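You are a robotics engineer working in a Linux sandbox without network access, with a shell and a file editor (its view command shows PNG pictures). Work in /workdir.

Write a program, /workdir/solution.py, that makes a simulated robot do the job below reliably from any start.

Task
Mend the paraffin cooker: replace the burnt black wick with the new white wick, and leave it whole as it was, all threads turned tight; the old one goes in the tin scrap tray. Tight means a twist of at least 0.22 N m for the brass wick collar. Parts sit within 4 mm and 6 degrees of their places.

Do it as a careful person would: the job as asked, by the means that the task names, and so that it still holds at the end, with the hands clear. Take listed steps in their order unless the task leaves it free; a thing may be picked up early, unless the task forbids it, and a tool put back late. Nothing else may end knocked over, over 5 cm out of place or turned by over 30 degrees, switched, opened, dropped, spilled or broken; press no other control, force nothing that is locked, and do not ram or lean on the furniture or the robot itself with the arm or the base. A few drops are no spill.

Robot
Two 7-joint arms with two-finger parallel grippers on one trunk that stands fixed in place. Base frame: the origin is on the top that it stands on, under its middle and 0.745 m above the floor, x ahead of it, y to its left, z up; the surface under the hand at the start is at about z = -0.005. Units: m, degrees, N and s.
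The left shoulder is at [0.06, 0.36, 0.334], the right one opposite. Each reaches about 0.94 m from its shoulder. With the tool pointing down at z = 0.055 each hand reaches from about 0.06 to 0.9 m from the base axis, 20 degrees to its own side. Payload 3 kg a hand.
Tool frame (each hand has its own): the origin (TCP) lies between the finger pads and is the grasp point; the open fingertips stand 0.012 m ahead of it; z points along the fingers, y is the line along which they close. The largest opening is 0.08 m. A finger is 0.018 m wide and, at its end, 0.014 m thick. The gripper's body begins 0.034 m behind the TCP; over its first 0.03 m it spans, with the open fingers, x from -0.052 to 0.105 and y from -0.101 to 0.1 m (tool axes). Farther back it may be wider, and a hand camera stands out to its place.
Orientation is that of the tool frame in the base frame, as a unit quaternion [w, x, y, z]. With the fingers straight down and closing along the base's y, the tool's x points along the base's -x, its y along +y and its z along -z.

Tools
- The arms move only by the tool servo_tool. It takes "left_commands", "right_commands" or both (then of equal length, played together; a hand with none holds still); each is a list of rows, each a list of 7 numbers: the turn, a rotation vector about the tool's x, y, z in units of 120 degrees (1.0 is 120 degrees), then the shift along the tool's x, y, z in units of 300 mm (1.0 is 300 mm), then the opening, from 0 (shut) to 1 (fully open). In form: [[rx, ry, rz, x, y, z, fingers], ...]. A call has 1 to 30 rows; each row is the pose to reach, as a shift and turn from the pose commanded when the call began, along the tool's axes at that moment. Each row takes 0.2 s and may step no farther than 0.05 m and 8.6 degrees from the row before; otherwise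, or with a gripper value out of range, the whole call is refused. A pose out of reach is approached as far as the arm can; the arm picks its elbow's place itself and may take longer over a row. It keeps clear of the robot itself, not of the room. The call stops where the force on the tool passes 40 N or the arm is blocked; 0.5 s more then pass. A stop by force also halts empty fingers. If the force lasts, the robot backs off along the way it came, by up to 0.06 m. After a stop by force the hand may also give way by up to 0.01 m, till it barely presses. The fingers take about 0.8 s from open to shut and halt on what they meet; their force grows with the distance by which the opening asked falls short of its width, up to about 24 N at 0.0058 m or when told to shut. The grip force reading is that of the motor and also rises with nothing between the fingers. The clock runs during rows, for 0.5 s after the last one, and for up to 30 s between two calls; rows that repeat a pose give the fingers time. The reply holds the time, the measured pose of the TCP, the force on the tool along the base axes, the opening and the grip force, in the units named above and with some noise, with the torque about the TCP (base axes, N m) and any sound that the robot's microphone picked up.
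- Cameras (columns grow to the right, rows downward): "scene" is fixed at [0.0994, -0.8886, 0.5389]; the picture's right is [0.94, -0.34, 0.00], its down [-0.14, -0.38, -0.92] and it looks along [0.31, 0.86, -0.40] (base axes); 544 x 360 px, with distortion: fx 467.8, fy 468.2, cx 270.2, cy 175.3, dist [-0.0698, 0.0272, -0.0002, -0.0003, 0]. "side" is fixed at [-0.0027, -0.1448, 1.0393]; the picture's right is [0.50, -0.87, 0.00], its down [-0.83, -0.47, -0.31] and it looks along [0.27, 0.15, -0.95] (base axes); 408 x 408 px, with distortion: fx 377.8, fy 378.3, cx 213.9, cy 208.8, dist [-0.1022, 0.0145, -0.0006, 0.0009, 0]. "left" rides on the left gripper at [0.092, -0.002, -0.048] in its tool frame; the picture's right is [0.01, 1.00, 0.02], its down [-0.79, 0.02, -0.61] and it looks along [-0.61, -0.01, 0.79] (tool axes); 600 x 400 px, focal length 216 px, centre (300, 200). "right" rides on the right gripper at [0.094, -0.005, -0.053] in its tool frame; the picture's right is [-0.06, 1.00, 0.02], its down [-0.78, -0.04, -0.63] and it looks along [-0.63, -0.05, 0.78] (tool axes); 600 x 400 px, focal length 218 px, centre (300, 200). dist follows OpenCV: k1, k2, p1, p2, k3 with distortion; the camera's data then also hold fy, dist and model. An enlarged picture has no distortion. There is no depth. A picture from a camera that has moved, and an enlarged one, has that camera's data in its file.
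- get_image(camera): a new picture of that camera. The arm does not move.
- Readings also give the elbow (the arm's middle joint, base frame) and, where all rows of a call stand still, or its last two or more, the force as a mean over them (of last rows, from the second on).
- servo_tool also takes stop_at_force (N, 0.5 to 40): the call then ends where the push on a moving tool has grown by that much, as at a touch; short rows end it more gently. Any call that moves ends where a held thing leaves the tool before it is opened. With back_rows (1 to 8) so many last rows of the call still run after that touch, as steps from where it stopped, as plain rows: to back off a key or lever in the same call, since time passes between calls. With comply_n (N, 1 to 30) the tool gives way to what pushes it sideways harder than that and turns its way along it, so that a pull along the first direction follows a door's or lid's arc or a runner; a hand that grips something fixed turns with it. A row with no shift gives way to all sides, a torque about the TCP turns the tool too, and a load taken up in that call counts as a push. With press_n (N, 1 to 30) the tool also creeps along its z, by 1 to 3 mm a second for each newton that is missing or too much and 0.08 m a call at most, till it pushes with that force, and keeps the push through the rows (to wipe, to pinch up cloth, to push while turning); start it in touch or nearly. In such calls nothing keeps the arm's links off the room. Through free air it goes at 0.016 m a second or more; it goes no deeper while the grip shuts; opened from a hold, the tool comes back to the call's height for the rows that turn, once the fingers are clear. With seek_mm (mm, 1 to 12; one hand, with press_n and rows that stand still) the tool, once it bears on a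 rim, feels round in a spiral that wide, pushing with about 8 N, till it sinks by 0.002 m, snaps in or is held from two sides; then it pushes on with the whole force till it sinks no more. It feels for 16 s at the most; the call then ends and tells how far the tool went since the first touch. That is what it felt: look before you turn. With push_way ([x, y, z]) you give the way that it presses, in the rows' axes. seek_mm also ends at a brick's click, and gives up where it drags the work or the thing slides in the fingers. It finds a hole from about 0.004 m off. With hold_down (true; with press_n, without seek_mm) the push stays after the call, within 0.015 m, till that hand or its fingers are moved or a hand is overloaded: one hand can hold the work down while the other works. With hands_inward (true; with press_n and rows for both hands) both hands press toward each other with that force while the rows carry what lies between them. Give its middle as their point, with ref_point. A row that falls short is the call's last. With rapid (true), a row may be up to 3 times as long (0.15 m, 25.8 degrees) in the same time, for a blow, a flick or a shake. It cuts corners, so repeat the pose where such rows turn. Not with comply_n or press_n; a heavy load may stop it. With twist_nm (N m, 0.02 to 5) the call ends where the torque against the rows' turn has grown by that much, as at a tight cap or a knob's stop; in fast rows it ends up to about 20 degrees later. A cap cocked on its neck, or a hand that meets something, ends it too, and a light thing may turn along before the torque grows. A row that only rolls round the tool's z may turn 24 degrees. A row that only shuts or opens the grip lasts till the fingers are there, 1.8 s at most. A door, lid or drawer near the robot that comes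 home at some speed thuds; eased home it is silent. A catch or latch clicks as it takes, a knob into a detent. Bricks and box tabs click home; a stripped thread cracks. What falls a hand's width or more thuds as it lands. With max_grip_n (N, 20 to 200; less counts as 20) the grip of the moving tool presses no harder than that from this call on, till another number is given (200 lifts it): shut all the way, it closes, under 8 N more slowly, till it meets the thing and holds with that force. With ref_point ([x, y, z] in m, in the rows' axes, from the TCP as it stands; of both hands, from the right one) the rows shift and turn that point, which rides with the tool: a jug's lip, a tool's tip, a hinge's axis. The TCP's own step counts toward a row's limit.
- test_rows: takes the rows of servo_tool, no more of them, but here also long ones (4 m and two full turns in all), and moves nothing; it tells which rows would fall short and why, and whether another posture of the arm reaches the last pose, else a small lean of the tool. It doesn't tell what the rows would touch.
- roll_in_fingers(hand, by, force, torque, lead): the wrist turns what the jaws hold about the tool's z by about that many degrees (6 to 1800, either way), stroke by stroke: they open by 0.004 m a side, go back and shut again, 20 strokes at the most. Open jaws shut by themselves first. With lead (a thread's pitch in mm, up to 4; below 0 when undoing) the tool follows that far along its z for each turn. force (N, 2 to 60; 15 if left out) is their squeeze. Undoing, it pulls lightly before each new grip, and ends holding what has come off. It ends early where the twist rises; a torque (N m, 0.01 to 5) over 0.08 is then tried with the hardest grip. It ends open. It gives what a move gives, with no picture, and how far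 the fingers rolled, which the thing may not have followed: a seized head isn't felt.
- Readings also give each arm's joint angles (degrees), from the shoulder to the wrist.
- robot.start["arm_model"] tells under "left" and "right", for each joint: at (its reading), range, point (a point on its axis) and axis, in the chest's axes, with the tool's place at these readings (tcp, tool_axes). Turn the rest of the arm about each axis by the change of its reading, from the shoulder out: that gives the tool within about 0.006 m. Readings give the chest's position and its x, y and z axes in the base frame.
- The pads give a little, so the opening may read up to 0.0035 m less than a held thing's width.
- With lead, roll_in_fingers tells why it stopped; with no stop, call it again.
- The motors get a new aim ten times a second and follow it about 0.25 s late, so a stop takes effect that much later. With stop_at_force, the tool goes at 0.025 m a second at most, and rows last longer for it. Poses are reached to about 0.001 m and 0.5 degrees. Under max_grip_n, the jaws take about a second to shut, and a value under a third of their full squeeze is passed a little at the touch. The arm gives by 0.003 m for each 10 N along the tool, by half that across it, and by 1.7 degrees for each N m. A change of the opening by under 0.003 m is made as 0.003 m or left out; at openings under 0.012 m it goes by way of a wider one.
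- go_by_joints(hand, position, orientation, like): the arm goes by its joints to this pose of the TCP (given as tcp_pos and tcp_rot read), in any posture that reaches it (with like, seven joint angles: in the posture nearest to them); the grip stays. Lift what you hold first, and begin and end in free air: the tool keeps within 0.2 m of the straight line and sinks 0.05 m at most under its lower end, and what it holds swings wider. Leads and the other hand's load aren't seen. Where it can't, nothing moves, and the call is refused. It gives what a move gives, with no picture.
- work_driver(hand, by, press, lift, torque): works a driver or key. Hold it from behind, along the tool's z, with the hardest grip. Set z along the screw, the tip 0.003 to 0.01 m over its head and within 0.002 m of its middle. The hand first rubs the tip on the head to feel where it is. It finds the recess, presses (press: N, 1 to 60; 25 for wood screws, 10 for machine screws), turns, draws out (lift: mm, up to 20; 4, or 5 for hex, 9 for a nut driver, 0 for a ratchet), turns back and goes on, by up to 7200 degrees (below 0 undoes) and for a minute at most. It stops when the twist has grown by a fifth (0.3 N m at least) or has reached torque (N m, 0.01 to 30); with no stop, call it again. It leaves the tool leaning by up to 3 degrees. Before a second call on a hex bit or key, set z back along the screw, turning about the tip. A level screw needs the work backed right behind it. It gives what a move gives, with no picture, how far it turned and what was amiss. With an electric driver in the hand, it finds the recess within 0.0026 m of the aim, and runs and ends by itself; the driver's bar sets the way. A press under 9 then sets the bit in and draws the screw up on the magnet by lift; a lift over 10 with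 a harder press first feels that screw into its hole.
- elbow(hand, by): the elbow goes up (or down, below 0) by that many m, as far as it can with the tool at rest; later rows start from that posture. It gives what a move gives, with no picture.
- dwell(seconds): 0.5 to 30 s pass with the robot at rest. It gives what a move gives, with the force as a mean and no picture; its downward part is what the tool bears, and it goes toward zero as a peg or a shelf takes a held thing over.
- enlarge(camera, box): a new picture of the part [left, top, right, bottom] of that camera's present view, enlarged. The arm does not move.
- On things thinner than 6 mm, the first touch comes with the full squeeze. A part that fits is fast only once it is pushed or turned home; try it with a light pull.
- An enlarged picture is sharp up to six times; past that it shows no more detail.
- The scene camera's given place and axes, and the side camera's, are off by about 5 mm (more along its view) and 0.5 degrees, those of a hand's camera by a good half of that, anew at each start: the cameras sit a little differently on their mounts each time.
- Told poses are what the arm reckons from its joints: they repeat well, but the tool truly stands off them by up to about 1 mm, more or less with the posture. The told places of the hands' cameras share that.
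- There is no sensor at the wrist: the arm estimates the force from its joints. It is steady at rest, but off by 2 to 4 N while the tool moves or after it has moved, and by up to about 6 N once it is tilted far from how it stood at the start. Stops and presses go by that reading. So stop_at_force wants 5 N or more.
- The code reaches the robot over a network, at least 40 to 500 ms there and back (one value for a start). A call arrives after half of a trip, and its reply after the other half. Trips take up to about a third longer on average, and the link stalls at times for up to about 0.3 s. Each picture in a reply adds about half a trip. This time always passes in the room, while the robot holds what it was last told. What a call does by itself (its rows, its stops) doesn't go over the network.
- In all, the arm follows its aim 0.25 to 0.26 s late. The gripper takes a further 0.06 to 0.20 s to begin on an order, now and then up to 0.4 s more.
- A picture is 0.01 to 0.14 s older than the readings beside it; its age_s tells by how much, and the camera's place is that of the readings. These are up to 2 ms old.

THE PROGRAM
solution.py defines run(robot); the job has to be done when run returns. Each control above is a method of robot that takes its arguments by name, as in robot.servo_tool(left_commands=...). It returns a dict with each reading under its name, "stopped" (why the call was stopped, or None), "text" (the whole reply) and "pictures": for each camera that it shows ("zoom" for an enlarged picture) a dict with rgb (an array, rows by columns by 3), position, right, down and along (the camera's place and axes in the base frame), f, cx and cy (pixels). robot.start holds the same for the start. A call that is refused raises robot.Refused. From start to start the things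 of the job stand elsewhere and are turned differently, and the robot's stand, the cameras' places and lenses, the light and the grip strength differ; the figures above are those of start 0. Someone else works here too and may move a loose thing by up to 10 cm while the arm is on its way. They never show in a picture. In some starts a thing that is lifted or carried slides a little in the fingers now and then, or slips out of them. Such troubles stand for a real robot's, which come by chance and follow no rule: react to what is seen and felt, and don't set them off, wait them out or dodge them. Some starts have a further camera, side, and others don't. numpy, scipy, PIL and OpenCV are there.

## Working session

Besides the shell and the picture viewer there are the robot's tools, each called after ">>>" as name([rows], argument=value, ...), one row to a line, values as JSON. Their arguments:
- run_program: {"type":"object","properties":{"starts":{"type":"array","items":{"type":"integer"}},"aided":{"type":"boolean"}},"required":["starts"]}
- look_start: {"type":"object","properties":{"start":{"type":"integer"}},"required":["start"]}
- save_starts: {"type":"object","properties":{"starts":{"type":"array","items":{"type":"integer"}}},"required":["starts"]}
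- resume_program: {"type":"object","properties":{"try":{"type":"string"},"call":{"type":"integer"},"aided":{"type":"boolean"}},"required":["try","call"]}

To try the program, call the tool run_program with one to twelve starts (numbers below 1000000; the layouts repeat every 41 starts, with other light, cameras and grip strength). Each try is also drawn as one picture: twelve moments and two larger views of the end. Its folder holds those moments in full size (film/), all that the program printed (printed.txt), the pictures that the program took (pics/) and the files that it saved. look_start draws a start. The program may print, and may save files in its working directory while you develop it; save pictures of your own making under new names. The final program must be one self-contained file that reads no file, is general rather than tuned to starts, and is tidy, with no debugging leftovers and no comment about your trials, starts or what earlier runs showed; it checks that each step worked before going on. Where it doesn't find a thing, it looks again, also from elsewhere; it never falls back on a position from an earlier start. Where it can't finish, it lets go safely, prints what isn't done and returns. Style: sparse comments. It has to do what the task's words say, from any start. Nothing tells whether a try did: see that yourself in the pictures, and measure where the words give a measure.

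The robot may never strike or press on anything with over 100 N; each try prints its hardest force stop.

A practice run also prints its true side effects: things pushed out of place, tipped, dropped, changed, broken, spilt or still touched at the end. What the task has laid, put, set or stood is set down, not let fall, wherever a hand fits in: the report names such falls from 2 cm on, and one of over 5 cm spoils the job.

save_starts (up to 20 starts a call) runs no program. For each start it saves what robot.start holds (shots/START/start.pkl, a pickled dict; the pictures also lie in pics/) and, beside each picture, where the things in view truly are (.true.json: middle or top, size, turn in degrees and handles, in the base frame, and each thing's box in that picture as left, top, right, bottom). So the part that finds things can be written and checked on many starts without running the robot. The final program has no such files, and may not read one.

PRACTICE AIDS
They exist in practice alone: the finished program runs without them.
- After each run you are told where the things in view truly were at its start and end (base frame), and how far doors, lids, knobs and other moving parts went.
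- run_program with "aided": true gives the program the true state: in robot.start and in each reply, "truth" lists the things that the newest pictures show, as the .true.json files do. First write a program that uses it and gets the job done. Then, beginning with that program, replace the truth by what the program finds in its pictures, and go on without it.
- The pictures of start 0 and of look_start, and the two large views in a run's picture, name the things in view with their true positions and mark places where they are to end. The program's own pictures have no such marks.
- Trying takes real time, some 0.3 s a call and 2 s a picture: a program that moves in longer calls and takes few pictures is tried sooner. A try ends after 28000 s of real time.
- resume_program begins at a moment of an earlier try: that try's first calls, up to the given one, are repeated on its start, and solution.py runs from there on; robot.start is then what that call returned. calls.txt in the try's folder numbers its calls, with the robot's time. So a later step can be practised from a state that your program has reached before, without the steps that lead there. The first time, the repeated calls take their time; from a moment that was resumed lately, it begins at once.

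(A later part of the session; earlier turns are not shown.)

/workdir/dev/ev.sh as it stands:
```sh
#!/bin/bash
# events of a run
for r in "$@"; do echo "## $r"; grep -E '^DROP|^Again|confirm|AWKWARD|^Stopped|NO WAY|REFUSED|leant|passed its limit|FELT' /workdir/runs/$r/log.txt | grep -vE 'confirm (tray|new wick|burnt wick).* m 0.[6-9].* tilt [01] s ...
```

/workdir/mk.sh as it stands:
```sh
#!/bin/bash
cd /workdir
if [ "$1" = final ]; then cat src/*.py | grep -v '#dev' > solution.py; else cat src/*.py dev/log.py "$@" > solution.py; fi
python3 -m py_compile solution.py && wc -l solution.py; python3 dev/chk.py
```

>>> run_program(starts=[172,134,213,216], aided=true)

```text
start 172: the program ran to its end; ended at 1377 s after 789 calls; force stops 0; side effects: none; picture: runs/042_start172/film.png
truly, at the start (base frame, m): green paraffin cooker tank middle [0.229, -0.183, 0.038], turned -118.0 degrees; new white wick middle [0.257, -0.011, 0.009], turned -33.0 degrees; flanged outer sleeve middle [0.229, -0.183, 0.1], turned -118.0 degrees; orange burner casing middle [0.229, -0.183, 0.101], turned -118.0 degrees; flame spreader middle [0.229, -0.183, 0.141], turned -118.0 degrees; black pot stand middle [0.229, -0.183, 0.108], turned -118.0 degrees; brass wick collar middle [0.229, -0.183, 0.055], turned -118.0 degrees; tin scrap tray top [0.292, 0.097, -0.002], turned -114.0 degrees; paraffin cooker leaflet middle [0.6, -0.157, 0.137], turned -85.0 degrees
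truly, at the end (base frame, m): green paraffin cooker tank middle [0.227, -0.181, 0.038], turned -127.0 degrees; new white wick middle [0.227, -0.181, 0.065], turned -54.0 degrees; narrow inner sleeve middle [0.227, -0.181, 0.105], turned -132.0 degrees; flanged outer sleeve middle [0.227, -0.181, 0.1], turned -126.0 degrees; orange burner casing middle [0.227, -0.181, 0.101], turned -127.0 degrees; flame spreader middle [0.227, -0.18, 0.141], turned -126.0 degrees; black pot stand middle [0.226, -0.18, 0.108], turned -127.0 degrees; brass wick collar middle [0.227, -0.181, 0.055], turned 149.0 degrees; burnt black wick middle [0.294, 0.098, 0.013], turned -114.0 degrees; tin scrap tray top [0.292, 0.097, -0.002], turned -114.0 degrees

start 134: the program ran to its end; ended at 1783 s after 932 calls; force stops 0; side effects: none; picture: runs/042_start134/film.png
truly, at the start (base frame, m): green paraffin cooker tank middle [0.19, -0.155, 0.037], turned -109.0 degrees; new white wick middle [0.098, 0.042, 0.006], turned 27.0 degrees; flanged outer sleeve middle [0.19, -0.155, 0.103], turned -109.0 degrees; orange burner casing middle [0.19, -0.155, 0.104], turned -109.0 degrees; flame spreader middle [0.19, -0.155, 0.147], turned -109.0 degrees; black pot stand middle [0.19, -0.155, 0.112], turned -109.0 degrees; brass wick collar middle [0.19, -0.155, 0.055], turned -109.0 degrees; tin scrap tray top [0.22, 0.059, -0.006], turned 85.0 degrees; paraffin cooker leaflet middle [0.438, -0.143, 0.133], turned -92.0 degrees; tin scrap tray middle [0.22, 0.059, 0.002], turned 85.0 degrees
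truly, at the end (base frame, m): green paraffin cooker tank middle [0.185, -0.15, 0.037], turned -109.0 degrees; new white wick middle [0.185, -0.15, 0.066], turned 54.0 degrees; flanged outer sleeve middle [0.185, -0.15, 0.103], turned -109.0 degrees; orange burner casing middle [0.185, -0.151, 0.104], turned -109.0 degrees; flame spreader middle [0.185, -0.15, 0.147], turned -109.0 degrees; black pot stand middle [0.185, -0.151, 0.112], turned -108.0 degrees; brass wick collar middle [0.185, -0.15, 0.055], turned -30.0 degrees; burnt black wick middle [0.229, 0.058, 0.01], turned -123.0 degrees; tin scrap tray top [0.22, 0.059, -0.006], turned 85.0 degrees

start 213: the program ran to its end; ended at 1541 s after 827 calls; force stops 1, the hardest at 40 N; side effects: none; picture: runs/042_start213/film.png
truly, at the start (base frame, m): green paraffin cooker tank middle [0.229, -0.183, 0.038], turned -118.0 degrees; new white wick middle [0.257, -0.011, 0.009], turned -33.0 degrees; flanged outer sleeve middle [0.229, -0.183, 0.1], turned -118.0 degrees; orange burner casing middle [0.229, -0.183, 0.101], turned -118.0 degrees; flame spreader middle [0.229, -0.183, 0.141], turned -118.0 degrees; black pot stand middle [0.229, -0.183, 0.108], turned -118.0 degrees; brass wick collar middle [0.229, -0.183, 0.055], turned -118.0 degrees; tin scrap tray top [0.291, 0.097, -0.002], turned -114.0 degrees; paraffin cooker leaflet middle [0.6, -0.157, 0.137], turned -85.0 degrees; tin scrap tray middle [0.291, 0.097, 0.006], turned -114.0 degrees
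truly, at the end (base frame, m): green paraffin cooker tank middle [0.226, -0.178, 0.038], turned -127.0 degrees; new white wick middle [0.226, -0.178, 0.065], turned -54.0 degrees; flanged outer sleeve middle [0.226, -0.179, 0.1], turned -135.0 degrees; orange burner casing middle [0.226, -0.178, 0.101], turned -128.0 degrees; flame spreader middle [0.226, -0.178, 0.141], turned -128.0 degrees; black pot stand middle [0.226, -0.178, 0.108], turned -128.0 degrees; brass wick collar middle [0.226, -0.178, 0.055], turned 147.0 degrees; burnt black wick middle [0.291, 0.097, 0.013], turned -107.0 degrees; tin scrap tray top [0.291, 0.097, -0.002], turned -114.0 degrees

start 216: the program ran to its end; ended at 1541 s after 776 calls; force stops 0; side effects: none; picture: runs/042_start216/film.png
truly, at the start (base frame, m): green paraffin cooker tank middle [0.19, -0.155, 0.037], turned -109.0 degrees; new white wick middle [0.098, 0.042, 0.006], turned 27.0 degrees; flanged outer sleeve middle [0.19, -0.155, 0.103], turned -109.0 degrees; orange burner casing middle [0.19, -0.155, 0.104], turned -109.0 degrees; flame spreader middle [0.19, -0.155, 0.147], turned -109.0 degrees; black pot stand middle [0.19, -0.155, 0.112], turned -109.0 degrees; brass wick collar middle [0.19, -0.155, 0.055], turned -109.0 degrees; tin scrap tray top [0.22, 0.059, -0.006], turned 85.0 degrees; paraffin cooker leaflet middle [0.438, -0.143, 0.133], turned -92.0 degrees
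truly, at the end (base frame, m): green paraffin cooker tank middle [0.183, -0.152, 0.037], turned -112.0 degrees; new white wick middle [0.183, -0.152, 0.066], turned 51.0 degrees; flanged outer sleeve middle [0.183, -0.153, 0.103], turned -120.0 degrees; orange burner casing middle [0.184, -0.153, 0.104], turned -113.0 degrees; flame spreader middle [0.183, -0.153, 0.147], turned -112.0 degrees; black pot stand middle [0.184, -0.153, 0.112], turned -113.0 degrees; brass wick collar middle [0.183, -0.152, 0.055], turned -23.0 degrees; burnt black wick middle [0.232, 0.057, 0.01], turned -118.0 degrees; tin scrap tray top [0.22, 0.059, -0.006], turned 85.0 degrees
```

```bash
cd /workdir && dev/ev.sh 042_start172 042_start134 042_start213 042_start216 | uniq | head -60; grep -n -B8 -A5 "passed its limit" runs/042_start213/log.txt | cut -c1-200 | head -40
```

```text
## 042_start172
## 042_start134
Again pot stand Lost [] take/creep 187
 confirm pot stand v23 m 0.7 [ 188 -199 118.] tilt 0 err [ 0.2 -0 ] z 1.5 yaw -0.0 tilt 0
Again collar Again ['collar'] take/approach/see 919
 confirm collar v75 m 0.83 [511 175 1.] tilt 0 err [0.2 0.4] z 0.8 tilt 0
## 042_start213
 ! stopped in row 1 (left hand): the force on the tool passed its limit at 40 N (the readings are from after the stop)
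Again casing Again ['casing'] take/approach/see 1278
 confirm casing v94 m 0.92 [ 227 -795 27.] tilt 0 err [-0.3 0.2] z -0.2 yaw 0.4 tilt 0
## 042_start216
Again outer sleeve Lost [] take/creep 323
 confirm outer sleeve v35 m 0.57 [ 191 -156 103.] tilt 0 err [0.7 0 ] z -0.4 tilt 0
377-     740.9 l n 6 [369.2  32.3  90.4] yaw -43.9 lean -0.1 8.0 F [0.8 3.  0.5] tz 0.11 w 80.0 0 el 0.01 sl 0.07 
378-     742.8 l n 6 [330.5 -32.3  98.3] yaw -28.8 lean -0.1 9.9 F [ 0.8  2.  -0.3] tz 0.11 w 80.0 0 el 0.00 sl 0.08 
379-     744.6 l n 6 [ 287.7 -105.3  107.4] yaw -13.4 lean -0.2 12.0 F [1.7 2.7 0.3] tz 0.07 w 80.0 0 el 0.01 sl 0.07 
380-     746.5 l n 6 [ 230.5 -182.7  116. ] yaw 1.5 lean 0.2 14.3 F [0.7 2.5 0.4] tz 0.05 w 80.0 0 el 0.00 sl 0.05 
381-  see v55 tank m 0.84 moved [-0.5  0.3] -0.09 err [-0.4 -0.1] z 0.2 yaw -0.5 tilt 0 tankyaw -118 rel -123 cz [-0.006, 0.014]
382-     748.3 l n 1 [ 230.7 -182.5  115.9] yaw 1.5 lean 0.2 14.3 F [0.6 2.7 0.1] tz 0.07 w 52.1 0 el 0.00 sl 0.05 
383-     750.0 l n 5 [ 230.6 -182.2  106.7] yaw 1.5 lean 0.2 14.3 F [1.  1.9 1. ] tz 0.14 w 52.1 0 el 0.00 sl 0.05 stop_at_force=9
384-     752.4 l n 9 [ 229.3 -181.9   76.2] yaw 1.5 lean 0.0 13.8 F [0.8 1.5 1.5] tz 0.10 w 52.1 0 el 0.00 sl 0.05 stop_at_force=9
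385:      ! stopped in row 1 (left hand): the force on the tool passed its limit at 40 N (the readings are from after the stop)
386-     753.5 l n 1 [ 230.  -182.1   76.7] yaw 1.5 lean 0.0 13.8 F [0.5 1.  0.8] tz 0.00 w 37.8 41 el 0.00 sl 0.05 
387-     754.4 l n 1 [ 230.  -182.2   76.6] yaw 1.5 lean 0.0 13.8 F [0.6 1.3 0.8] tz 0.00 w 37.8 41 el 0.00 sl 0.05 
388-     758.5 l n17 [ 229.8 -182.   149. ] yaw 1.5 lean 0.0 13.8 F [ 1.6  1.4 -0.3] tz 0.15 w 37.8 41 el 0.00 sl 0.05 stop_at_force=25
389-     760.5 l n 6 [ 244.8 -112.   143.4] yaw 2.0 lean 0.1 13.8 F [ 0.7  3.1 -0.1] tz 0.26 w 37.8 41 el 0.00 sl 0.05 
390-     762.4 l n 6 [253.4 -48.7 137.5] yaw 3.0 lean -0.0 13.8 F [ 0.8  1.8 -0.1] tz 0.17 w 37.8 41 el 0.00 sl 0.06 
```

```bash
cd /workdir && export OMP_NUM_THREADS=1 && ./mk.sh final && python3 dev/chk.py -v; grep -nE "note\(|#dev|open\(|pickle|truth|LOG" solution.py; sed -n 1,30p solution.py; awk 'length > 120' solution.py | wc -l; cp solution.py dev/final_043.py
```

```text
1971 solution.py
long []
565:    def open(self):
"""Mend the paraffin cooker: take it apart, swap the wick and build it up again.

Things are found by fitting solid models to the edges in the hand cameras' pictures.
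Poses are 4x4 matrices in the base frame; models are in mm at scale 1.
"""
import contextlib
import copy
import functools
import itertools

import cv2
import numpy as np
from scipy import ndimage
from scipy.spatial import ConvexHull
from scipy.spatial.transform import Rotation

UP = np.array([0.0, 0.0, 1.0])
WIDE = 0.08
TOP = -0.005
LEAD = 0.00175
SURE = 0.42  # the share of an outline that must show for a thing to count as seen
OVERHANG = (0.2, 0.0, 0.1)  # how far an arm may pass the table's right, far and left edges


class Trouble(Exception):
    """A step can't be done."""


    """A step went otherwise than planned; the arguments are things to look for."""
0
```

>>> run_program(starts=[40,300,301,302,303,304,305,306,307,308,309,310])

```text
start 40: the program ran to its end; ended at 1577 s after 869 calls; force stops 0; side effects: none; picture: runs/043_start40/film.png
truly, at the start (base frame, m): green paraffin cooker tank middle [0.272, -0.116, 0.045], turned -108.0 degrees; new white wick middle [0.314, 0.096, 0.013], turned 25.0 degrees; flanged outer sleeve middle [0.272, -0.116, 0.113], turned -108.0 degrees; orange burner casing middle [0.272, -0.116, 0.114], turned -108.0 degrees; flame spreader middle [0.272, -0.116, 0.16], turned -108.0 degrees; black pot stand middle [0.272, -0.116, 0.122], turned -108.0 degrees; brass wick collar middle [0.272, -0.116, 0.064], turned -108.0 degrees; tin scrap tray top [0.249, 0.226, 0.0], turned -118.0 degrees; paraffin cooker leaflet middle [0.613, 0.065, 0.135], turned -66.0 degrees
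truly, at the end (base frame, m): green paraffin cooker tank middle [0.268, -0.11, 0.045], turned -127.0 degrees; new white wick middle [0.269, -0.111, 0.075], turned -14.0 degrees; narrow inner sleeve middle [0.269, -0.111, 0.119], turned -126.0 degrees; flanged outer sleeve middle [0.269, -0.111, 0.113], turned -128.0 degrees; orange burner casing middle [0.269, -0.111, 0.114], turned -129.0 degrees; flame spreader middle [0.269, -0.111, 0.16], turned -128.0 degrees; black pot stand middle [0.269, -0.111, 0.122], turned -127.0 degrees; brass wick collar middle [0.268, -0.11, 0.064], turned -47.0 degrees; burnt black wick middle [0.256, 0.223, 0.016], turned 17.0 degrees; tin scrap tray top [0.249, 0.226, 0.0], turned -118.0 degrees

start 300: the program ran to its end; ended at 1758 s after 878 calls; force stops 0; side effects: none; picture: runs/043_start300/film.png
truly, at the start (base frame, m): green paraffin cooker tank middle [0.336, -0.103, 0.044], turned -84.0 degrees; new white wick middle [0.37, 0.122, 0.013], turned 93.0 degrees; flanged outer sleeve middle [0.336, -0.103, 0.111], turned -84.0 degrees; orange burner casing middle [0.336, -0.103, 0.112], turned -84.0 degrees; flame spreader middle [0.336, -0.103, 0.156], turned -84.0 degrees; black pot stand middle [0.336, -0.103, 0.12], turned -84.0 degrees; brass wick collar middle [0.336, -0.103, 0.062], turned -84.0 degrees; tin scrap tray top [0.156, 0.129, 0.0], turned -104.0 degrees; paraffin cooker leaflet middle [0.619, -0.228, 0.134], turned -77.0 degrees
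truly, at the end (base frame, m): green paraffin cooker tank middle [0.328, -0.1, 0.044], turned -90.0 degrees; new white wick middle [0.327, -0.1, 0.074], turned 76.0 degrees; narrow inner sleeve middle [0.327, -0.099, 0.116], turned -88.0 degrees; flanged outer sleeve middle [0.328, -0.1, 0.111], turned -90.0 degrees; orange burner casing middle [0.328, -0.099, 0.112], turned -90.0 degrees; flame spreader middle [0.327, -0.099, 0.156], turned -91.0 degrees; black pot stand middle [0.327, -0.1, 0.12], turned -90.0 degrees; brass wick collar middle [0.328, -0.1, 0.062], turned -76.0 degrees; burnt black wick middle [0.156, 0.129, 0.017], turned -119.0 degrees; tin scrap tray top [0.156, 0.129, 0.0], turned -104.0 degrees

start 301: the program ran to its end; ended at 1425 s after 787 calls; force stops 0; side effects: none; picture: runs/043_start301/film.png
truly, at the start (base frame, m): green paraffin cooker tank middle [0.32, -0.198, 0.048], turned -95.0 degrees; new white wick middle [0.124, -0.008, 0.016], turned -105.0 degrees; flanged outer sleeve middle [0.32, -0.198, 0.116], turned -95.0 degrees; orange burner casing middle [0.32, -0.198, 0.117], turned -95.0 degrees; flame spreader middle [0.32, -0.198, 0.163], turned -95.0 degrees; black pot stand middle [0.32, -0.198, 0.126], turned -95.0 degrees; brass wick collar middle [0.32, -0.198, 0.067], turned -95.0 degrees; tin scrap tray top [0.259, 0.128, 0.003], turned 169.0 degrees; paraffin cooker leaflet middle [0.588, -0.16, 0.137], turned -85.0 degrees
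truly, at the end (base frame, m): green paraffin cooker tank middle [0.317, -0.197, 0.048], turned -103.0 degrees; new white wick middle [0.316, -0.197, 0.078], turned -104.0 degrees; narrow inner sleeve middle [0.317, -0.197, 0.122], turned -103.0 degrees; flanged outer sleeve middle [0.317, -0.197, 0.116], turned -103.0 degrees; orange burner casing middle [0.317, -0.197, 0.117], turned -103.0 degrees; flame spreader middle [0.317, -0.198, 0.163], turned -104.0 degrees; black pot stand middle [0.317, -0.196, 0.126], turned -103.0 degrees; brass wick collar middle [0.317, -0.197, 0.067], turned -178.0 degrees; burnt black wick middle [0.26, 0.129, 0.02], turned -11.0 degrees; tin scrap tray top [0.259, 0.128, 0.003], turned 169.0 degrees

start 302: the program ran to its end; ended at 1311 s after 696 calls; force stops 0; side effects: none; picture: runs/043_start302/film.png
truly, at the start (base frame, m): green paraffin cooker tank middle [0.396, -0.217, 0.04], turned -131.0 degrees; new white wick middle [0.332, -0.001, 0.011], turned -94.0 degrees; flanged outer sleeve middle [0.396, -0.217, 0.101], turned -131.0 degrees; orange burner casing middle [0.396, -0.217, 0.102], turned -131.0 degrees; flame spreader middle [0.396, -0.217, 0.142], turned -131.0 degrees; black pot stand middle [0.396, -0.217, 0.109], turned -131.0 degrees; brass wick collar middle [0.396, -0.217, 0.056], turned -131.0 degrees; tin scrap tray top [0.329, 0.154, 0.0], turned -68.0 degrees; paraffin cooker leaflet middle [0.654, -0.105, 0.123], turned -91.0 degrees
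truly, at the end (base frame, m): green paraffin cooker tank middle [0.398, -0.214, 0.04], turned -134.0 degrees; new white wick middle [0.398, -0.214, 0.067], turned -125.0 degrees; narrow inner sleeve middle [0.399, -0.214, 0.106], turned -61.0 degrees; flanged outer sleeve middle [0.399, -0.214, 0.101], turned -134.0 degrees; orange burner casing middle [0.399, -0.215, 0.102], turned -133.0 degrees; flame spreader middle [0.398, -0.214, 0.142], turned -135.0 degrees; black pot stand middle [0.398, -0.214, 0.109], turned -134.0 degrees; brass wick collar middle [0.398, -0.214, 0.056], turned 22.0 degrees; burnt black wick middle [0.328, 0.154, 0.015], turned -112.0 degrees; tin scrap tray top [0.329, 0.154, 0.0], turned -68.0 degrees

start 303: the program ran to its end; ended at 824 s after 372 calls; force stops 0; side effects: none; picture: runs/043_start303/film.png
truly, at the start (base frame, m): green paraffin cooker tank middle [0.217, -0.144, 0.041], turned -123.0 degrees; new white wick middle [0.114, 0.162, 0.01], turned -103.0 degrees; flanged outer sleeve middle [0.217, -0.144, 0.107], turned -123.0 degrees; orange burner casing middle [0.217, -0.144, 0.108], turned -123.0 degrees; flame spreader middle [0.217, -0.144, 0.152], turned -123.0 degrees; black pot stand middle [0.217, -0.144, 0.116], turned -123.0 degrees; brass wick collar middle [0.217, -0.144, 0.059], turned -123.0 degrees; tin scrap tray top [0.239, 0.222, -0.003], turned -115.0 degrees; paraffin cooker leaflet middle [0.498, -0.011, 0.137], turned -97.0 degrees
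truly, at the end (base frame, m): green paraffin cooker tank middle [0.217, -0.144, 0.041], turned -123.0 degrees; new white wick middle [0.114, 0.162, 0.01], turned -103.0 degrees; narrow inner sleeve middle [0.37, -0.575, 0.028], turned 150.0 degrees; flanged outer sleeve middle [0.145, 0.05, 0.031], turned -105.0 degrees; orange burner casing middle [0.145, -0.55, 0.029], turned 120.0 degrees; flame spreader middle [0.295, 0.025, 0.007], turned -30.0 degrees; black pot stand middle [0.394, -0.351, 0.063], turned -90.0 degrees; brass wick collar middle [0.217, -0.144, 0.059], turned -123.0 degrees; burnt black wick middle [0.217, -0.144, 0.07], turned -123.0 degrees; tin scrap tray top [0.239, 0.222, -0.003], turned -115.0 degrees
Stopped: the hand has no room to turn the collar.
Not done: take off the collar; put the burnt wick in the tray; fit the new wick; fit the collar; tighten the collar; fit the inner sleeve; fit the outer sleeve; fit the casing; fit the flame spreader; fit the pot stand.

start 304: the program ran to its end; ended at 1833 s after 825 calls; force stops 0; side effects: none; picture: runs/043_start304/film.png
truly, at the start (base frame, m): green paraffin cooker tank middle [0.271, -0.194, 0.04], turned -70.0 degrees; new white wick middle [0.186, 0.003, 0.011], turned 82.0 degrees; flanged outer sleeve middle [0.271, -0.194, 0.101], turned -70.0 degrees; orange burner casing middle [0.271, -0.194, 0.102], turned -70.0 degrees; flame spreader middle [0.271, -0.194, 0.143], turned -70.0 degrees; black pot stand middle [0.271, -0.194, 0.11], turned -70.0 degrees; brass wick collar middle [0.271, -0.194, 0.057], turned -70.0 degrees; tin scrap tray top [0.134, 0.098, 0.0], turned -78.0 degrees; paraffin cooker leaflet middle [0.578, -0.101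, 0.128], turned -80.0 degrees
truly, at the end (base frame, m): green paraffin cooker tank middle [0.276, -0.193, 0.04], turned -75.0 degrees; new white wick middle [0.276, -0.193, 0.067], turned 84.0 degrees; narrow inner sleeve middle [0.275, -0.193, 0.106], turned -75.0 degrees; flanged outer sleeve middle [0.276, -0.193, 0.101], turned -74.0 degrees; orange burner casing middle [0.276, -0.192, 0.102], turned -76.0 degrees; flame spreader middle [0.275, -0.192, 0.143], turned -75.0 degrees; black pot stand middle [0.275, -0.193, 0.11], turned -76.0 degrees; brass wick collar middle [0.276, -0.193, 0.057], turned 113.0 degrees; burnt black wick middle [0.133, 0.098, 0.015], turned -62.0 degrees; tin scrap tray top [0.134, 0.098, 0.0], turned -78.0 degrees

start 305: the program ran to its end; ended at 1655 s after 751 calls; force stops 1, the hardest at 40 N; side effects: none; picture: runs/043_start305/film.png
truly, at the start (base frame, m): green paraffin cooker tank middle [0.352, -0.123, 0.043], turned -99.0 degrees; new white wick middle [0.339, 0.099, 0.013], turned -29.0 degrees; flanged outer sleeve middle [0.352, -0.123, 0.106], turned -99.0 degrees; orange burner casing middle [0.352, -0.123, 0.107], turned -99.0 degrees; flame spreader middle [0.352, -0.123, 0.149], turned -99.0 degrees; black pot stand middle [0.352, -0.123, 0.114], turned -99.0 degrees; brass wick collar middle [0.352, -0.123, 0.06], turned -99.0 degrees; tin scrap tray top [0.177, 0.126, 0.001], turned 158.0 degrees; paraffin cooker leaflet middle [0.621, -0.012, 0.137], turned -83.0 degrees
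truly, at the end (base frame, m): green paraffin cooker tank middle [0.349, -0.12, 0.043], turned -112.0 degrees; new white wick middle [0.349, -0.121, 0.071], turned -67.0 degrees; narrow inner sleeve middle [0.35, -0.121, 0.111], turned -112.0 degrees; flanged outer sleeve middle [0.349, -0.12, 0.106], turned -112.0 degrees; orange burner casing middle [0.35, -0.12, 0.107], turned -112.0 degrees; flame spreader middle [0.35, -0.12, 0.149], turned -111.0 degrees; black pot stand middle [0.349, -0.12, 0.114], turned -112.0 degrees; brass wick collar middle [0.349, -0.12, 0.06], turned -31.0 degrees; burnt black wick middle [0.176, 0.129, 0.017], turned -112.0 degrees; tin scrap tray top [0.177, 0.126, 0.001], turned 158.0 degrees

start 306: the program ran to its end; ended at 1447 s after 723 calls; force stops 0; side effects: none; picture: runs/043_start306/film.png
truly, at the start (base frame, m): green paraffin cooker tank middle [0.167, -0.146, 0.035], turned -88.0 degrees; new white wick middle [0.223, 0.102, 0.006], turned 125.0 degrees; flanged outer sleeve middle [0.167, -0.146, 0.095], turned -88.0 degrees; orange burner casing middle [0.167, -0.146, 0.096], turned -88.0 degrees; flame spreader middle [0.167, -0.146, 0.136], turned -88.0 degrees; black pot stand middle [0.167, -0.146, 0.103], turned -88.0 degrees; paraffin cooker leaflet middle [0.503, -0.239, 0.127], turned -79.0 degrees
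truly, at the end (base frame, m): green paraffin cooker tank middle [0.163, -0.144, 0.035], turned -95.0 degrees; new white wick middle [0.163, -0.145, 0.061], turned 168.0 degrees; narrow inner sleeve middle [0.162, -0.145, 0.1], turned -95.0 degrees; flanged outer sleeve middle [0.163, -0.144, 0.095], turned -95.0 degrees; orange burner casing middle [0.163, -0.144, 0.096], turned -95.0 degrees; flame spreader middle [0.162, -0.144, 0.136], turned -95.0 degrees; black pot stand middle [0.163, -0.144, 0.103], turned -96.0 degrees; burnt black wick middle [0.189, 0.245, 0.01], turned -151.0 degrees; tin scrap tray top [0.185, 0.262, -0.005], turned -75.0 degrees

start 307: the program ran to its end; ended at 1383 s after 734 calls; force stops 1, the hardest at 40 N; side effects: none; picture: runs/043_start307/film.png
truly, at the start (base frame, m): green paraffin cooker tank middle [0.324, -0.193, 0.044], turned -113.0 degrees; new white wick middle [0.397, 0.001, 0.015], turned 59.0 degrees; flanged outer sleeve middle [0.324, -0.193, 0.106], turned -113.0 degrees; orange burner casing middle [0.324, -0.193, 0.106], turned -113.0 degrees; flame spreader middle [0.324, -0.193, 0.147], turned -113.0 degrees; black pot stand middle [0.324, -0.193, 0.114], turned -113.0 degrees; brass wick collar middle [0.324, -0.193, 0.061], turned -113.0 degrees; tin scrap tray top [0.222, 0.197, 0.003], turned -116.0 degrees; paraffin cooker leaflet middle [0.583, -0.106, 0.133], turned -93.0 degrees
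truly, at the end (base frame, m): green paraffin cooker tank middle [0.321, -0.196, 0.044], turned -121.0 degrees; new white wick middle [0.321, -0.196, 0.071], turned 41.0 degrees; flanged outer sleeve middle [0.321, -0.196, 0.105], turned -112.0 degrees; orange burner casing middle [0.321, -0.196, 0.106], turned -121.0 degrees; flame spreader middle [0.321, -0.196, 0.147], turned -122.0 degrees; black pot stand middle [0.32, -0.196, 0.114], turned -121.0 degrees; brass wick collar middle [0.321, -0.196, 0.061], turned 47.0 degrees; burnt black wick middle [0.231, 0.193, 0.018], turned -146.0 degrees; tin scrap tray top [0.222, 0.197, 0.003], turned -116.0 degrees

start 308: the program ran to its end; ended at 1283 s after 708 calls; force stops 0; side effects: none; picture: runs/043_start308/film.png
truly, at the start (base frame, m): green paraffin cooker tank middle [0.184, 0.159, 0.036], turned -10.0 degrees; new white wick middle [0.235, 0.47, 0.007], turned -146.0 degrees; flanged outer sleeve middle [0.184, 0.159, 0.096], turned -10.0 degrees; orange burner casing middle [0.184, 0.159, 0.097], turned -10.0 degrees; flame spreader middle [0.184, 0.159, 0.137], turned -10.0 degrees; black pot stand middle [0.184, 0.159, 0.104], turned -10.0 degrees; brass wick collar middle [0.184, 0.159, 0.052], turned -10.0 degrees; tin scrap tray top [0.16, 0.572, -0.004], turned -119.0 degrees; paraffin cooker leaflet middle [0.532, 0.364, 0.121], turned -80.0 degrees; tin scrap tray middle [0.16, 0.572, 0.004], turned -119.0 degrees
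truly, at the end (base frame, m): green paraffin cooker tank middle [0.182, 0.154, 0.036], turned -14.0 degrees; new white wick middle [0.183, 0.155, 0.062], turned 126.0 degrees; flanged outer sleeve middle [0.183, 0.155, 0.096], turned -13.0 degrees; orange burner casing middle [0.182, 0.154, 0.097], turned -14.0 degrees; flame spreader middle [0.184, 0.154, 0.137], turned -14.0 degrees; black pot stand middle [0.183, 0.155, 0.104], turned -14.0 degrees; brass wick collar middle [0.182, 0.154, 0.052], turned -162.0 degrees; burnt black wick middle [0.16, 0.573, 0.011], turned 106.0 degrees; tin scrap tray top [0.16, 0.572, -0.004], turned -119.0 degrees

start 309: the program ran to its end; ended at 1614 s after 752 calls; force stops 0; side effects: none; picture: runs/043_start309/film.png
truly, at the start (base frame, m): green paraffin cooker tank middle [0.239, -0.147, 0.04], turned -70.0 degrees; new white wick middle [0.233, 0.123, 0.01], turned 177.0 degrees; flanged outer sleeve middle [0.239, -0.147, 0.101], turned -70.0 degrees; orange burner casing middle [0.239, -0.147, 0.102], turned -70.0 degrees; flame spreader middle [0.239, -0.147, 0.143], turned -70.0 degrees; black pot stand middle [0.239, -0.147, 0.11], turned -70.0 degrees; tin scrap tray top [0.384, 0.143, -0.001], turned -135.0 degrees; paraffin cooker leaflet middle [0.471, -0.214, 0.138], turned -95.0 degrees; tin scrap tray middle [0.384, 0.143, 0.007], turned -135.0 degrees
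truly, at the end (base frame, m): green paraffin cooker tank middle [0.236, -0.145, 0.04], turned -74.0 degrees; new white wick middle [0.236, -0.146, 0.067], turned 158.0 degrees; flanged outer sleeve middle [0.236, -0.145, 0.101], turned -74.0 degrees; orange burner casing middle [0.236, -0.146, 0.102], turned -75.0 degrees; flame spreader middle [0.236, -0.145, 0.143], turned -74.0 degrees; black pot stand middle [0.236, -0.145, 0.11], turned -75.0 degrees; brass wick collar middle [0.236, -0.145, 0.056], turned -110.0 degrees; burnt black wick middle [0.386, 0.143, 0.014], turned -32.0 degrees; tin scrap tray top [0.384, 0.143, -0.001], turned -135.0 degrees

start 310: the program ran to its end; ended at 1507 s after 863 calls; force stops 0; side effects: none; picture: runs/043_start310/film.png
truly, at the start (base frame, m): green paraffin cooker tank middle [0.225, -0.116, 0.037], turned -85.0 degrees; new white wick middle [0.175, 0.052, 0.007], turned -142.0 degrees; flanged outer sleeve middle [0.225, -0.116, 0.099], turned -85.0 degrees; orange burner casing middle [0.225, -0.116, 0.1], turned -85.0 degrees; flame spreader middle [0.225, -0.116, 0.142], turned -85.0 degrees; black pot stand middle [0.225, -0.116, 0.108], turned -85.0 degrees; brass wick collar middle [0.225, -0.116, 0.054], turned -85.0 degrees; tin scrap tray top [0.26, 0.096, -0.004], turned -70.0 degrees; paraffin cooker leaflet middle [0.488, -0.246, 0.118], turned -89.0 degrees; tin scrap tray middle [0.26, 0.096, 0.004], turned -70.0 degrees
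truly, at the end (base frame, m): green paraffin cooker tank middle [0.22, -0.111, 0.037], turned -87.0 degrees; new white wick middle [0.22, -0.11, 0.064], turned -154.0 degrees; flanged outer sleeve middle [0.22, -0.11, 0.099], turned -94.0 degrees; orange burner casing middle [0.22, -0.111, 0.1], turned -88.0 degrees; flame spreader middle [0.22, -0.11, 0.142], turned -86.0 degrees; black pot stand middle [0.22, -0.111, 0.108], turned -87.0 degrees; brass wick collar middle [0.22, -0.111, 0.054], turned 59.0 degrees; burnt black wick middle [0.26, 0.097, 0.011], turned 35.0 degrees; tin scrap tray top [0.26, 0.096, -0.004], turned -70.0 degrees
```

View /workdir/runs/043_start303/film.png

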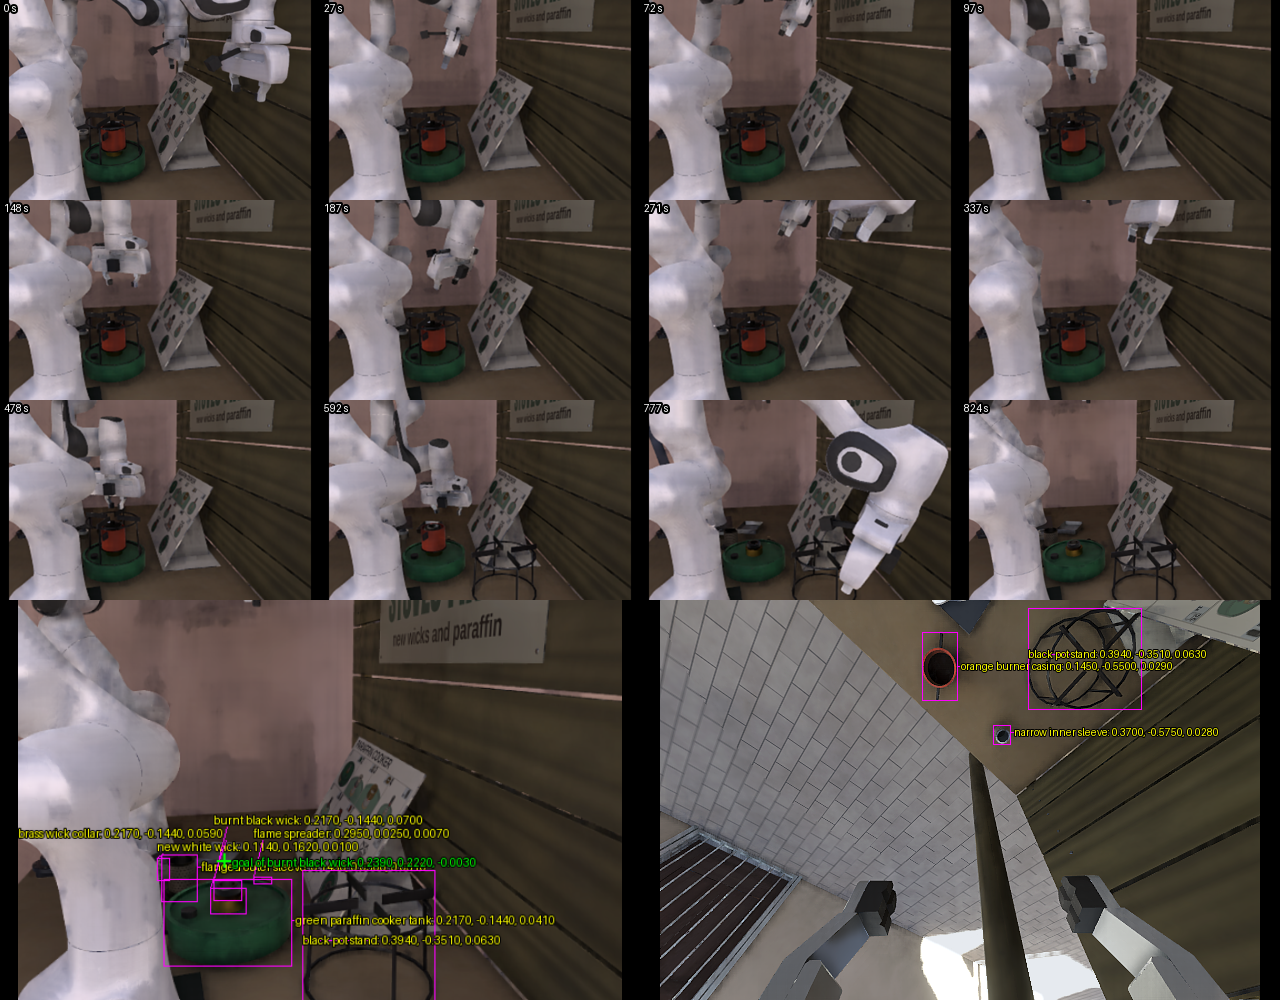

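```bash
cd /workdir && tail -45 runs/043_start303/calls.txt | cut -c1-160; cat dev/st.py; cat dev/mkres.py
```

```text
328 725.2 s enlarge
329 730.5 s servo_tool
330 730.8 s enlarge
331 732.6 s servo_tool
332 734.4 s servo_tool
333 737.4 s servo_tool
334 739.3 s servo_tool
335 743.2 s servo_tool
336 745.9 s servo_tool
337 749.7 s servo_tool
338 751.1 s elbow
339 752.5 s go_by_joints
340 756.3 s servo_tool
341 758.0 s go_by_joints
342 760.6 s servo_tool
343 761.0 s enlarge
344 762.9 s servo_tool
345 768.9 s servo_tool
346 769.2 s enlarge
347 770.8 s servo_tool
348 773.0 s servo_tool
349 774.3 s servo_tool
350 774.5 s enlarge
351 777.3 s servo_tool
352 782.0 s servo_tool
353 783.3 s elbow
354 785.0 s go_by_joints
355 785.3 s enlarge
356 789.3 s servo_tool
357 790.7 s go_by_joints
358 791.0 s enlarge
359 800.3 s servo_tool
360 800.7 s enlarge
361 802.3 s servo_tool
362 804.1 s servo_tool
363 808.0 s servo_tool
364 808.3 s get_image
365 809.7 s servo_tool
366 812.1 s servo_tool
367 813.3 s servo_tool
368 816.8 s servo_tool
369 818.0 s elbow
370 819.4 s go_by_joints
371 822.8 s servo_tool
372 824.3 s elbow
# rebuild the bench from a logged state
from dv import *
def note(*a): print(*a)
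def name_of(b): return None if b is None else getattr(b,'name',None) or ('tray' if b.shape is TRAY else 'tank')
class Fake(Arm):
    def __init__(s,side,rd):
        s.side=side; s.readings=rd; m=rd['arm_model'][side]; s.shoulder=np.add(rd['chest position'],m['point'][0])
        s.mid_roll=np.mean(m['range'][6])*np.sign(np.dot(m['axis'][6],m['tool_axes'][2])); s.opening=WIDE; s.sense=np.sign(m['axis'][0][2]); s.aim=s.pose
def bench(run,n=None):
    d=load(sorted(glob.glob('/workdir/runs/%s/s*.pkl'%run))[-1] if n is None else '/workdir/runs/%s/s%03d.pkl'%(run,n))
    b=Mender([Fake(h,d['readings']) for h in ('left','right')])
    for x in (b.tank,b.fittings): x.pose=d['tank']; x.scale=d['scale']
    for p,(T,seated,yaw) in zip(b.parts,d['parts']): p.pose,p.seated,p.yaw,p.scale=T,seated,yaw,d['scale']
    b.tray.pose,b.tray.scale=d['tray'],d['trayscale']; b.leaflet=Body(LEAFLET,*d['leaflet']); b.edges=d['edges']
    b.load=next((p for p in b.parts if p.name==d['load']),None); b.grip=d['grip']; b.arm=[a for a in b.arms if a.side==d['arm']][0]
    for k,(a,f) in enumerate(zip(b.arms,d['fix'])):
        a.fix=f; a.idle=a.bodies(a.pose); a.mount=getview('/workdir/runs/%s/v%03d.pkl'%(run,k+1)).mount
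    for p,f in zip(b.parts,d.get('flags',())): p.away,p.awkward=f
    b.shunned=[(b.arms[h=='right'],T) for h,T in d.get('shunned',())]; b.__dict__.update(d.get('more',{}))
    return b
def why(b,arm,T,opening,but=None,laden=False):
    cloud=hand_points(opening)
    if laden: cloud=np.vstack([cloud,b.load.at(inv(b.grip)).skin])
    poses=T[None]; points=place(poses,cloud); elbow,wrist,roll,sl=arm.posture(poses)
    links,girth=arm.links(poses)
    r=[(b.inside(points,OVERHANG).min(),'wall'),((b.inside(links,OVERHANG)-girth).min(),'wallL'),(sl[0],'slack'),(points[...,2].min()-b.level,'table')]
    names={id(v):k for k,v in globals().items() if isinstance(v,Shape)}
    for body,berth in b.obstacles(but)+[(x,0.02) for o in b.arms if o is not arm for x in o.idle]:
        nm=names.get(id(body.shape),'arm'); g=body.gap(points)[0]; r.append((g.min()-berth,nm+str((cloud[g.argmin()]*1000).round().astype(int))))
        g=(body.gap(links,0.15)-girth)[0]; r.append((g.min()-berth,nm+'L%d'%g.argmin()))
    return ' '.join('%s %.0f'%(n,v*1000) for v,n in sorted(r)[:3])
def topmap(b,txt='',k=330,mark=None):
    im=np.full((int(0.95*k),int(1.8*k),3),255,'u1'); P=lambda p:np.stack([(0.9-p[...,1])*k,(0.85-p[...,0])*k],-1).astype(np.int32)
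    g=grid(np.arange(-0.1,0.85,0.003),np.arange(-0.89,0.9,0.003),[0]); u=P(g[b.inside(g)>0]); im[u[:,1].clip(0,im.shape[0]-1),u[:,0]]=225
    for x in (Body(MOUNTS),b.leaflet):
        for z,c in ((0.2,190),(0.1,170),(0.005,130)):
            u=P(g[x.gap(g+(b.level+z)*UP)<0]); im[u[:,1].clip(0,im.shape[0]-1),u[:,0]]=c
    for x in [b.tank,b.tray]+b.parts:
        h=cv2.convexHull(P(x.skin)); cv2.polylines(im,[h],True,(0,0,255) if x is mark else (0,90,0),1+(x is mark))
        if x in b.parts and not x.seated: cv2.putText(im,x.name[:2],tuple(P(x.middle)+[-7,4]),0,0.35,(160,0,0),1)
    cv2.putText(im,txt,(4,14),0,0.5,(0,0,0),1); cv2.rectangle(im,(0,0),im.shape[1::-1],(0,0,0),1); return im
# usage: mkres.py RUN N [missing part index] -> dev/res.py (restores the logged state at a resumed moment)
import sys,pickle,base64
d=pickle.load(open('/workdir/runs/%s/s%03d.pkl'%(sys.argv[1],int(sys.argv[2])),'rb')); d['readings'].pop('truth',None)
open('/workdir/dev/res.py','w').write('''
import base64
SAVED = pickle.loads(base64.b64decode(%r))
def run(robot):
    d = SAVED; readings = dict(d['readings']); readings.update(robot.start)
    b = Mender([Arm(robot, side, readings) for side in ("left", "right")])
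    for x in (b.tank, b.fittings): x.pose = d['tank']; x.scale = d['scale']
    for p, (T, seated, yaw) in zip(b.parts, d['parts']): p.pose, p.seated, p.yaw, p.scale = T, seated, yaw, d['scale']
    b.tray.pose, b.tray.scale = d['tray'], d['trayscale']; b.leaflet = Body(LEAFLET, *d['leaflet']); b.edges = d['edges']
    b.arm = [a for a in b.arms if a.side == d['arm']][0]
    for a, f in zip(b.arms, d['fix']): a.fix[:] = f; a.idle = a.bodies(a.pose)
    for p, f in zip(b.parts, d['flags']): p.away, p.awkward = f
    b.__dict__.update(d['more']); b.booked = {None: UP}; b.missing = [b.parts[k] for k in %r]
    for step, most in ((b.work, 90), (b.leave, 4)):
        try: b.persist((lambda: step() or (%s)), most)
        except Trouble as trouble: print(f"Stopped: {trouble}.")
''' % (base64.b64encode(pickle.dumps(d)).decode(), eval(sys.argv[3]), sys.argv[4] if len(sys.argv)>4 else 'False'))
```

```bash
cd /workdir && export OMP_NUM_THREADS=1 && ./mk.sh && awk '{t=$2; if (t-p>12) print $0, t-p; p=t}' runs/043_start303/calls.txt | head -20
```

```text
2066 solution.py
177 374.1 s servo_tool 18.1
183 400.9 s servo_tool 17.9
```

>>> run_program(starts=[303], aided=true)

```text
start 303: the program ran to its end; ended at 2447 s after 1139 calls; force stops 0; side effects: none; picture: runs/044_start303/film.png
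truly, at the start (base frame, m): green paraffin cooker tank middle [0.217, -0.144, 0.041], turned -123.0 degrees; new white wick middle [0.114, 0.162, 0.01], turned -103.0 degrees; flanged outer sleeve middle [0.217, -0.144, 0.107], turned -123.0 degrees; orange burner casing middle [0.217, -0.144, 0.108], turned -123.0 degrees; flame spreader middle [0.217, -0.144, 0.152], turned -123.0 degrees; black pot stand middle [0.217, -0.144, 0.116], turned -123.0 degrees; brass wick collar middle [0.217, -0.144, 0.059], turned -123.0 degrees; tin scrap tray top [0.239, 0.222, -0.003], turned -115.0 degrees; paraffin cooker leaflet middle [0.498, -0.011, 0.137], turned -97.0 degrees
truly, at the end (base frame, m): green paraffin cooker tank middle [0.214, -0.14, 0.041], turned -141.0 degrees; new white wick middle [0.214, -0.14, 0.07], turned -56.0 degrees; narrow inner sleeve middle [0.214, -0.14, 0.112], turned -134.0 degrees; flanged outer sleeve middle [0.213, -0.14, 0.107], turned -142.0 degrees; orange burner casing middle [0.213, -0.14, 0.108], turned -142.0 degrees; flame spreader middle [0.213, -0.14, 0.152], turned -141.0 degrees; black pot stand middle [0.214, -0.139, 0.116], turned -142.0 degrees; brass wick collar middle [0.214, -0.14, 0.059], turned -108.0 degrees; burnt black wick middle [0.239, 0.224, 0.013], turned -145.0 degrees; tin scrap tray top [0.239, 0.222, -0.003], turned -115.0 degrees
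```

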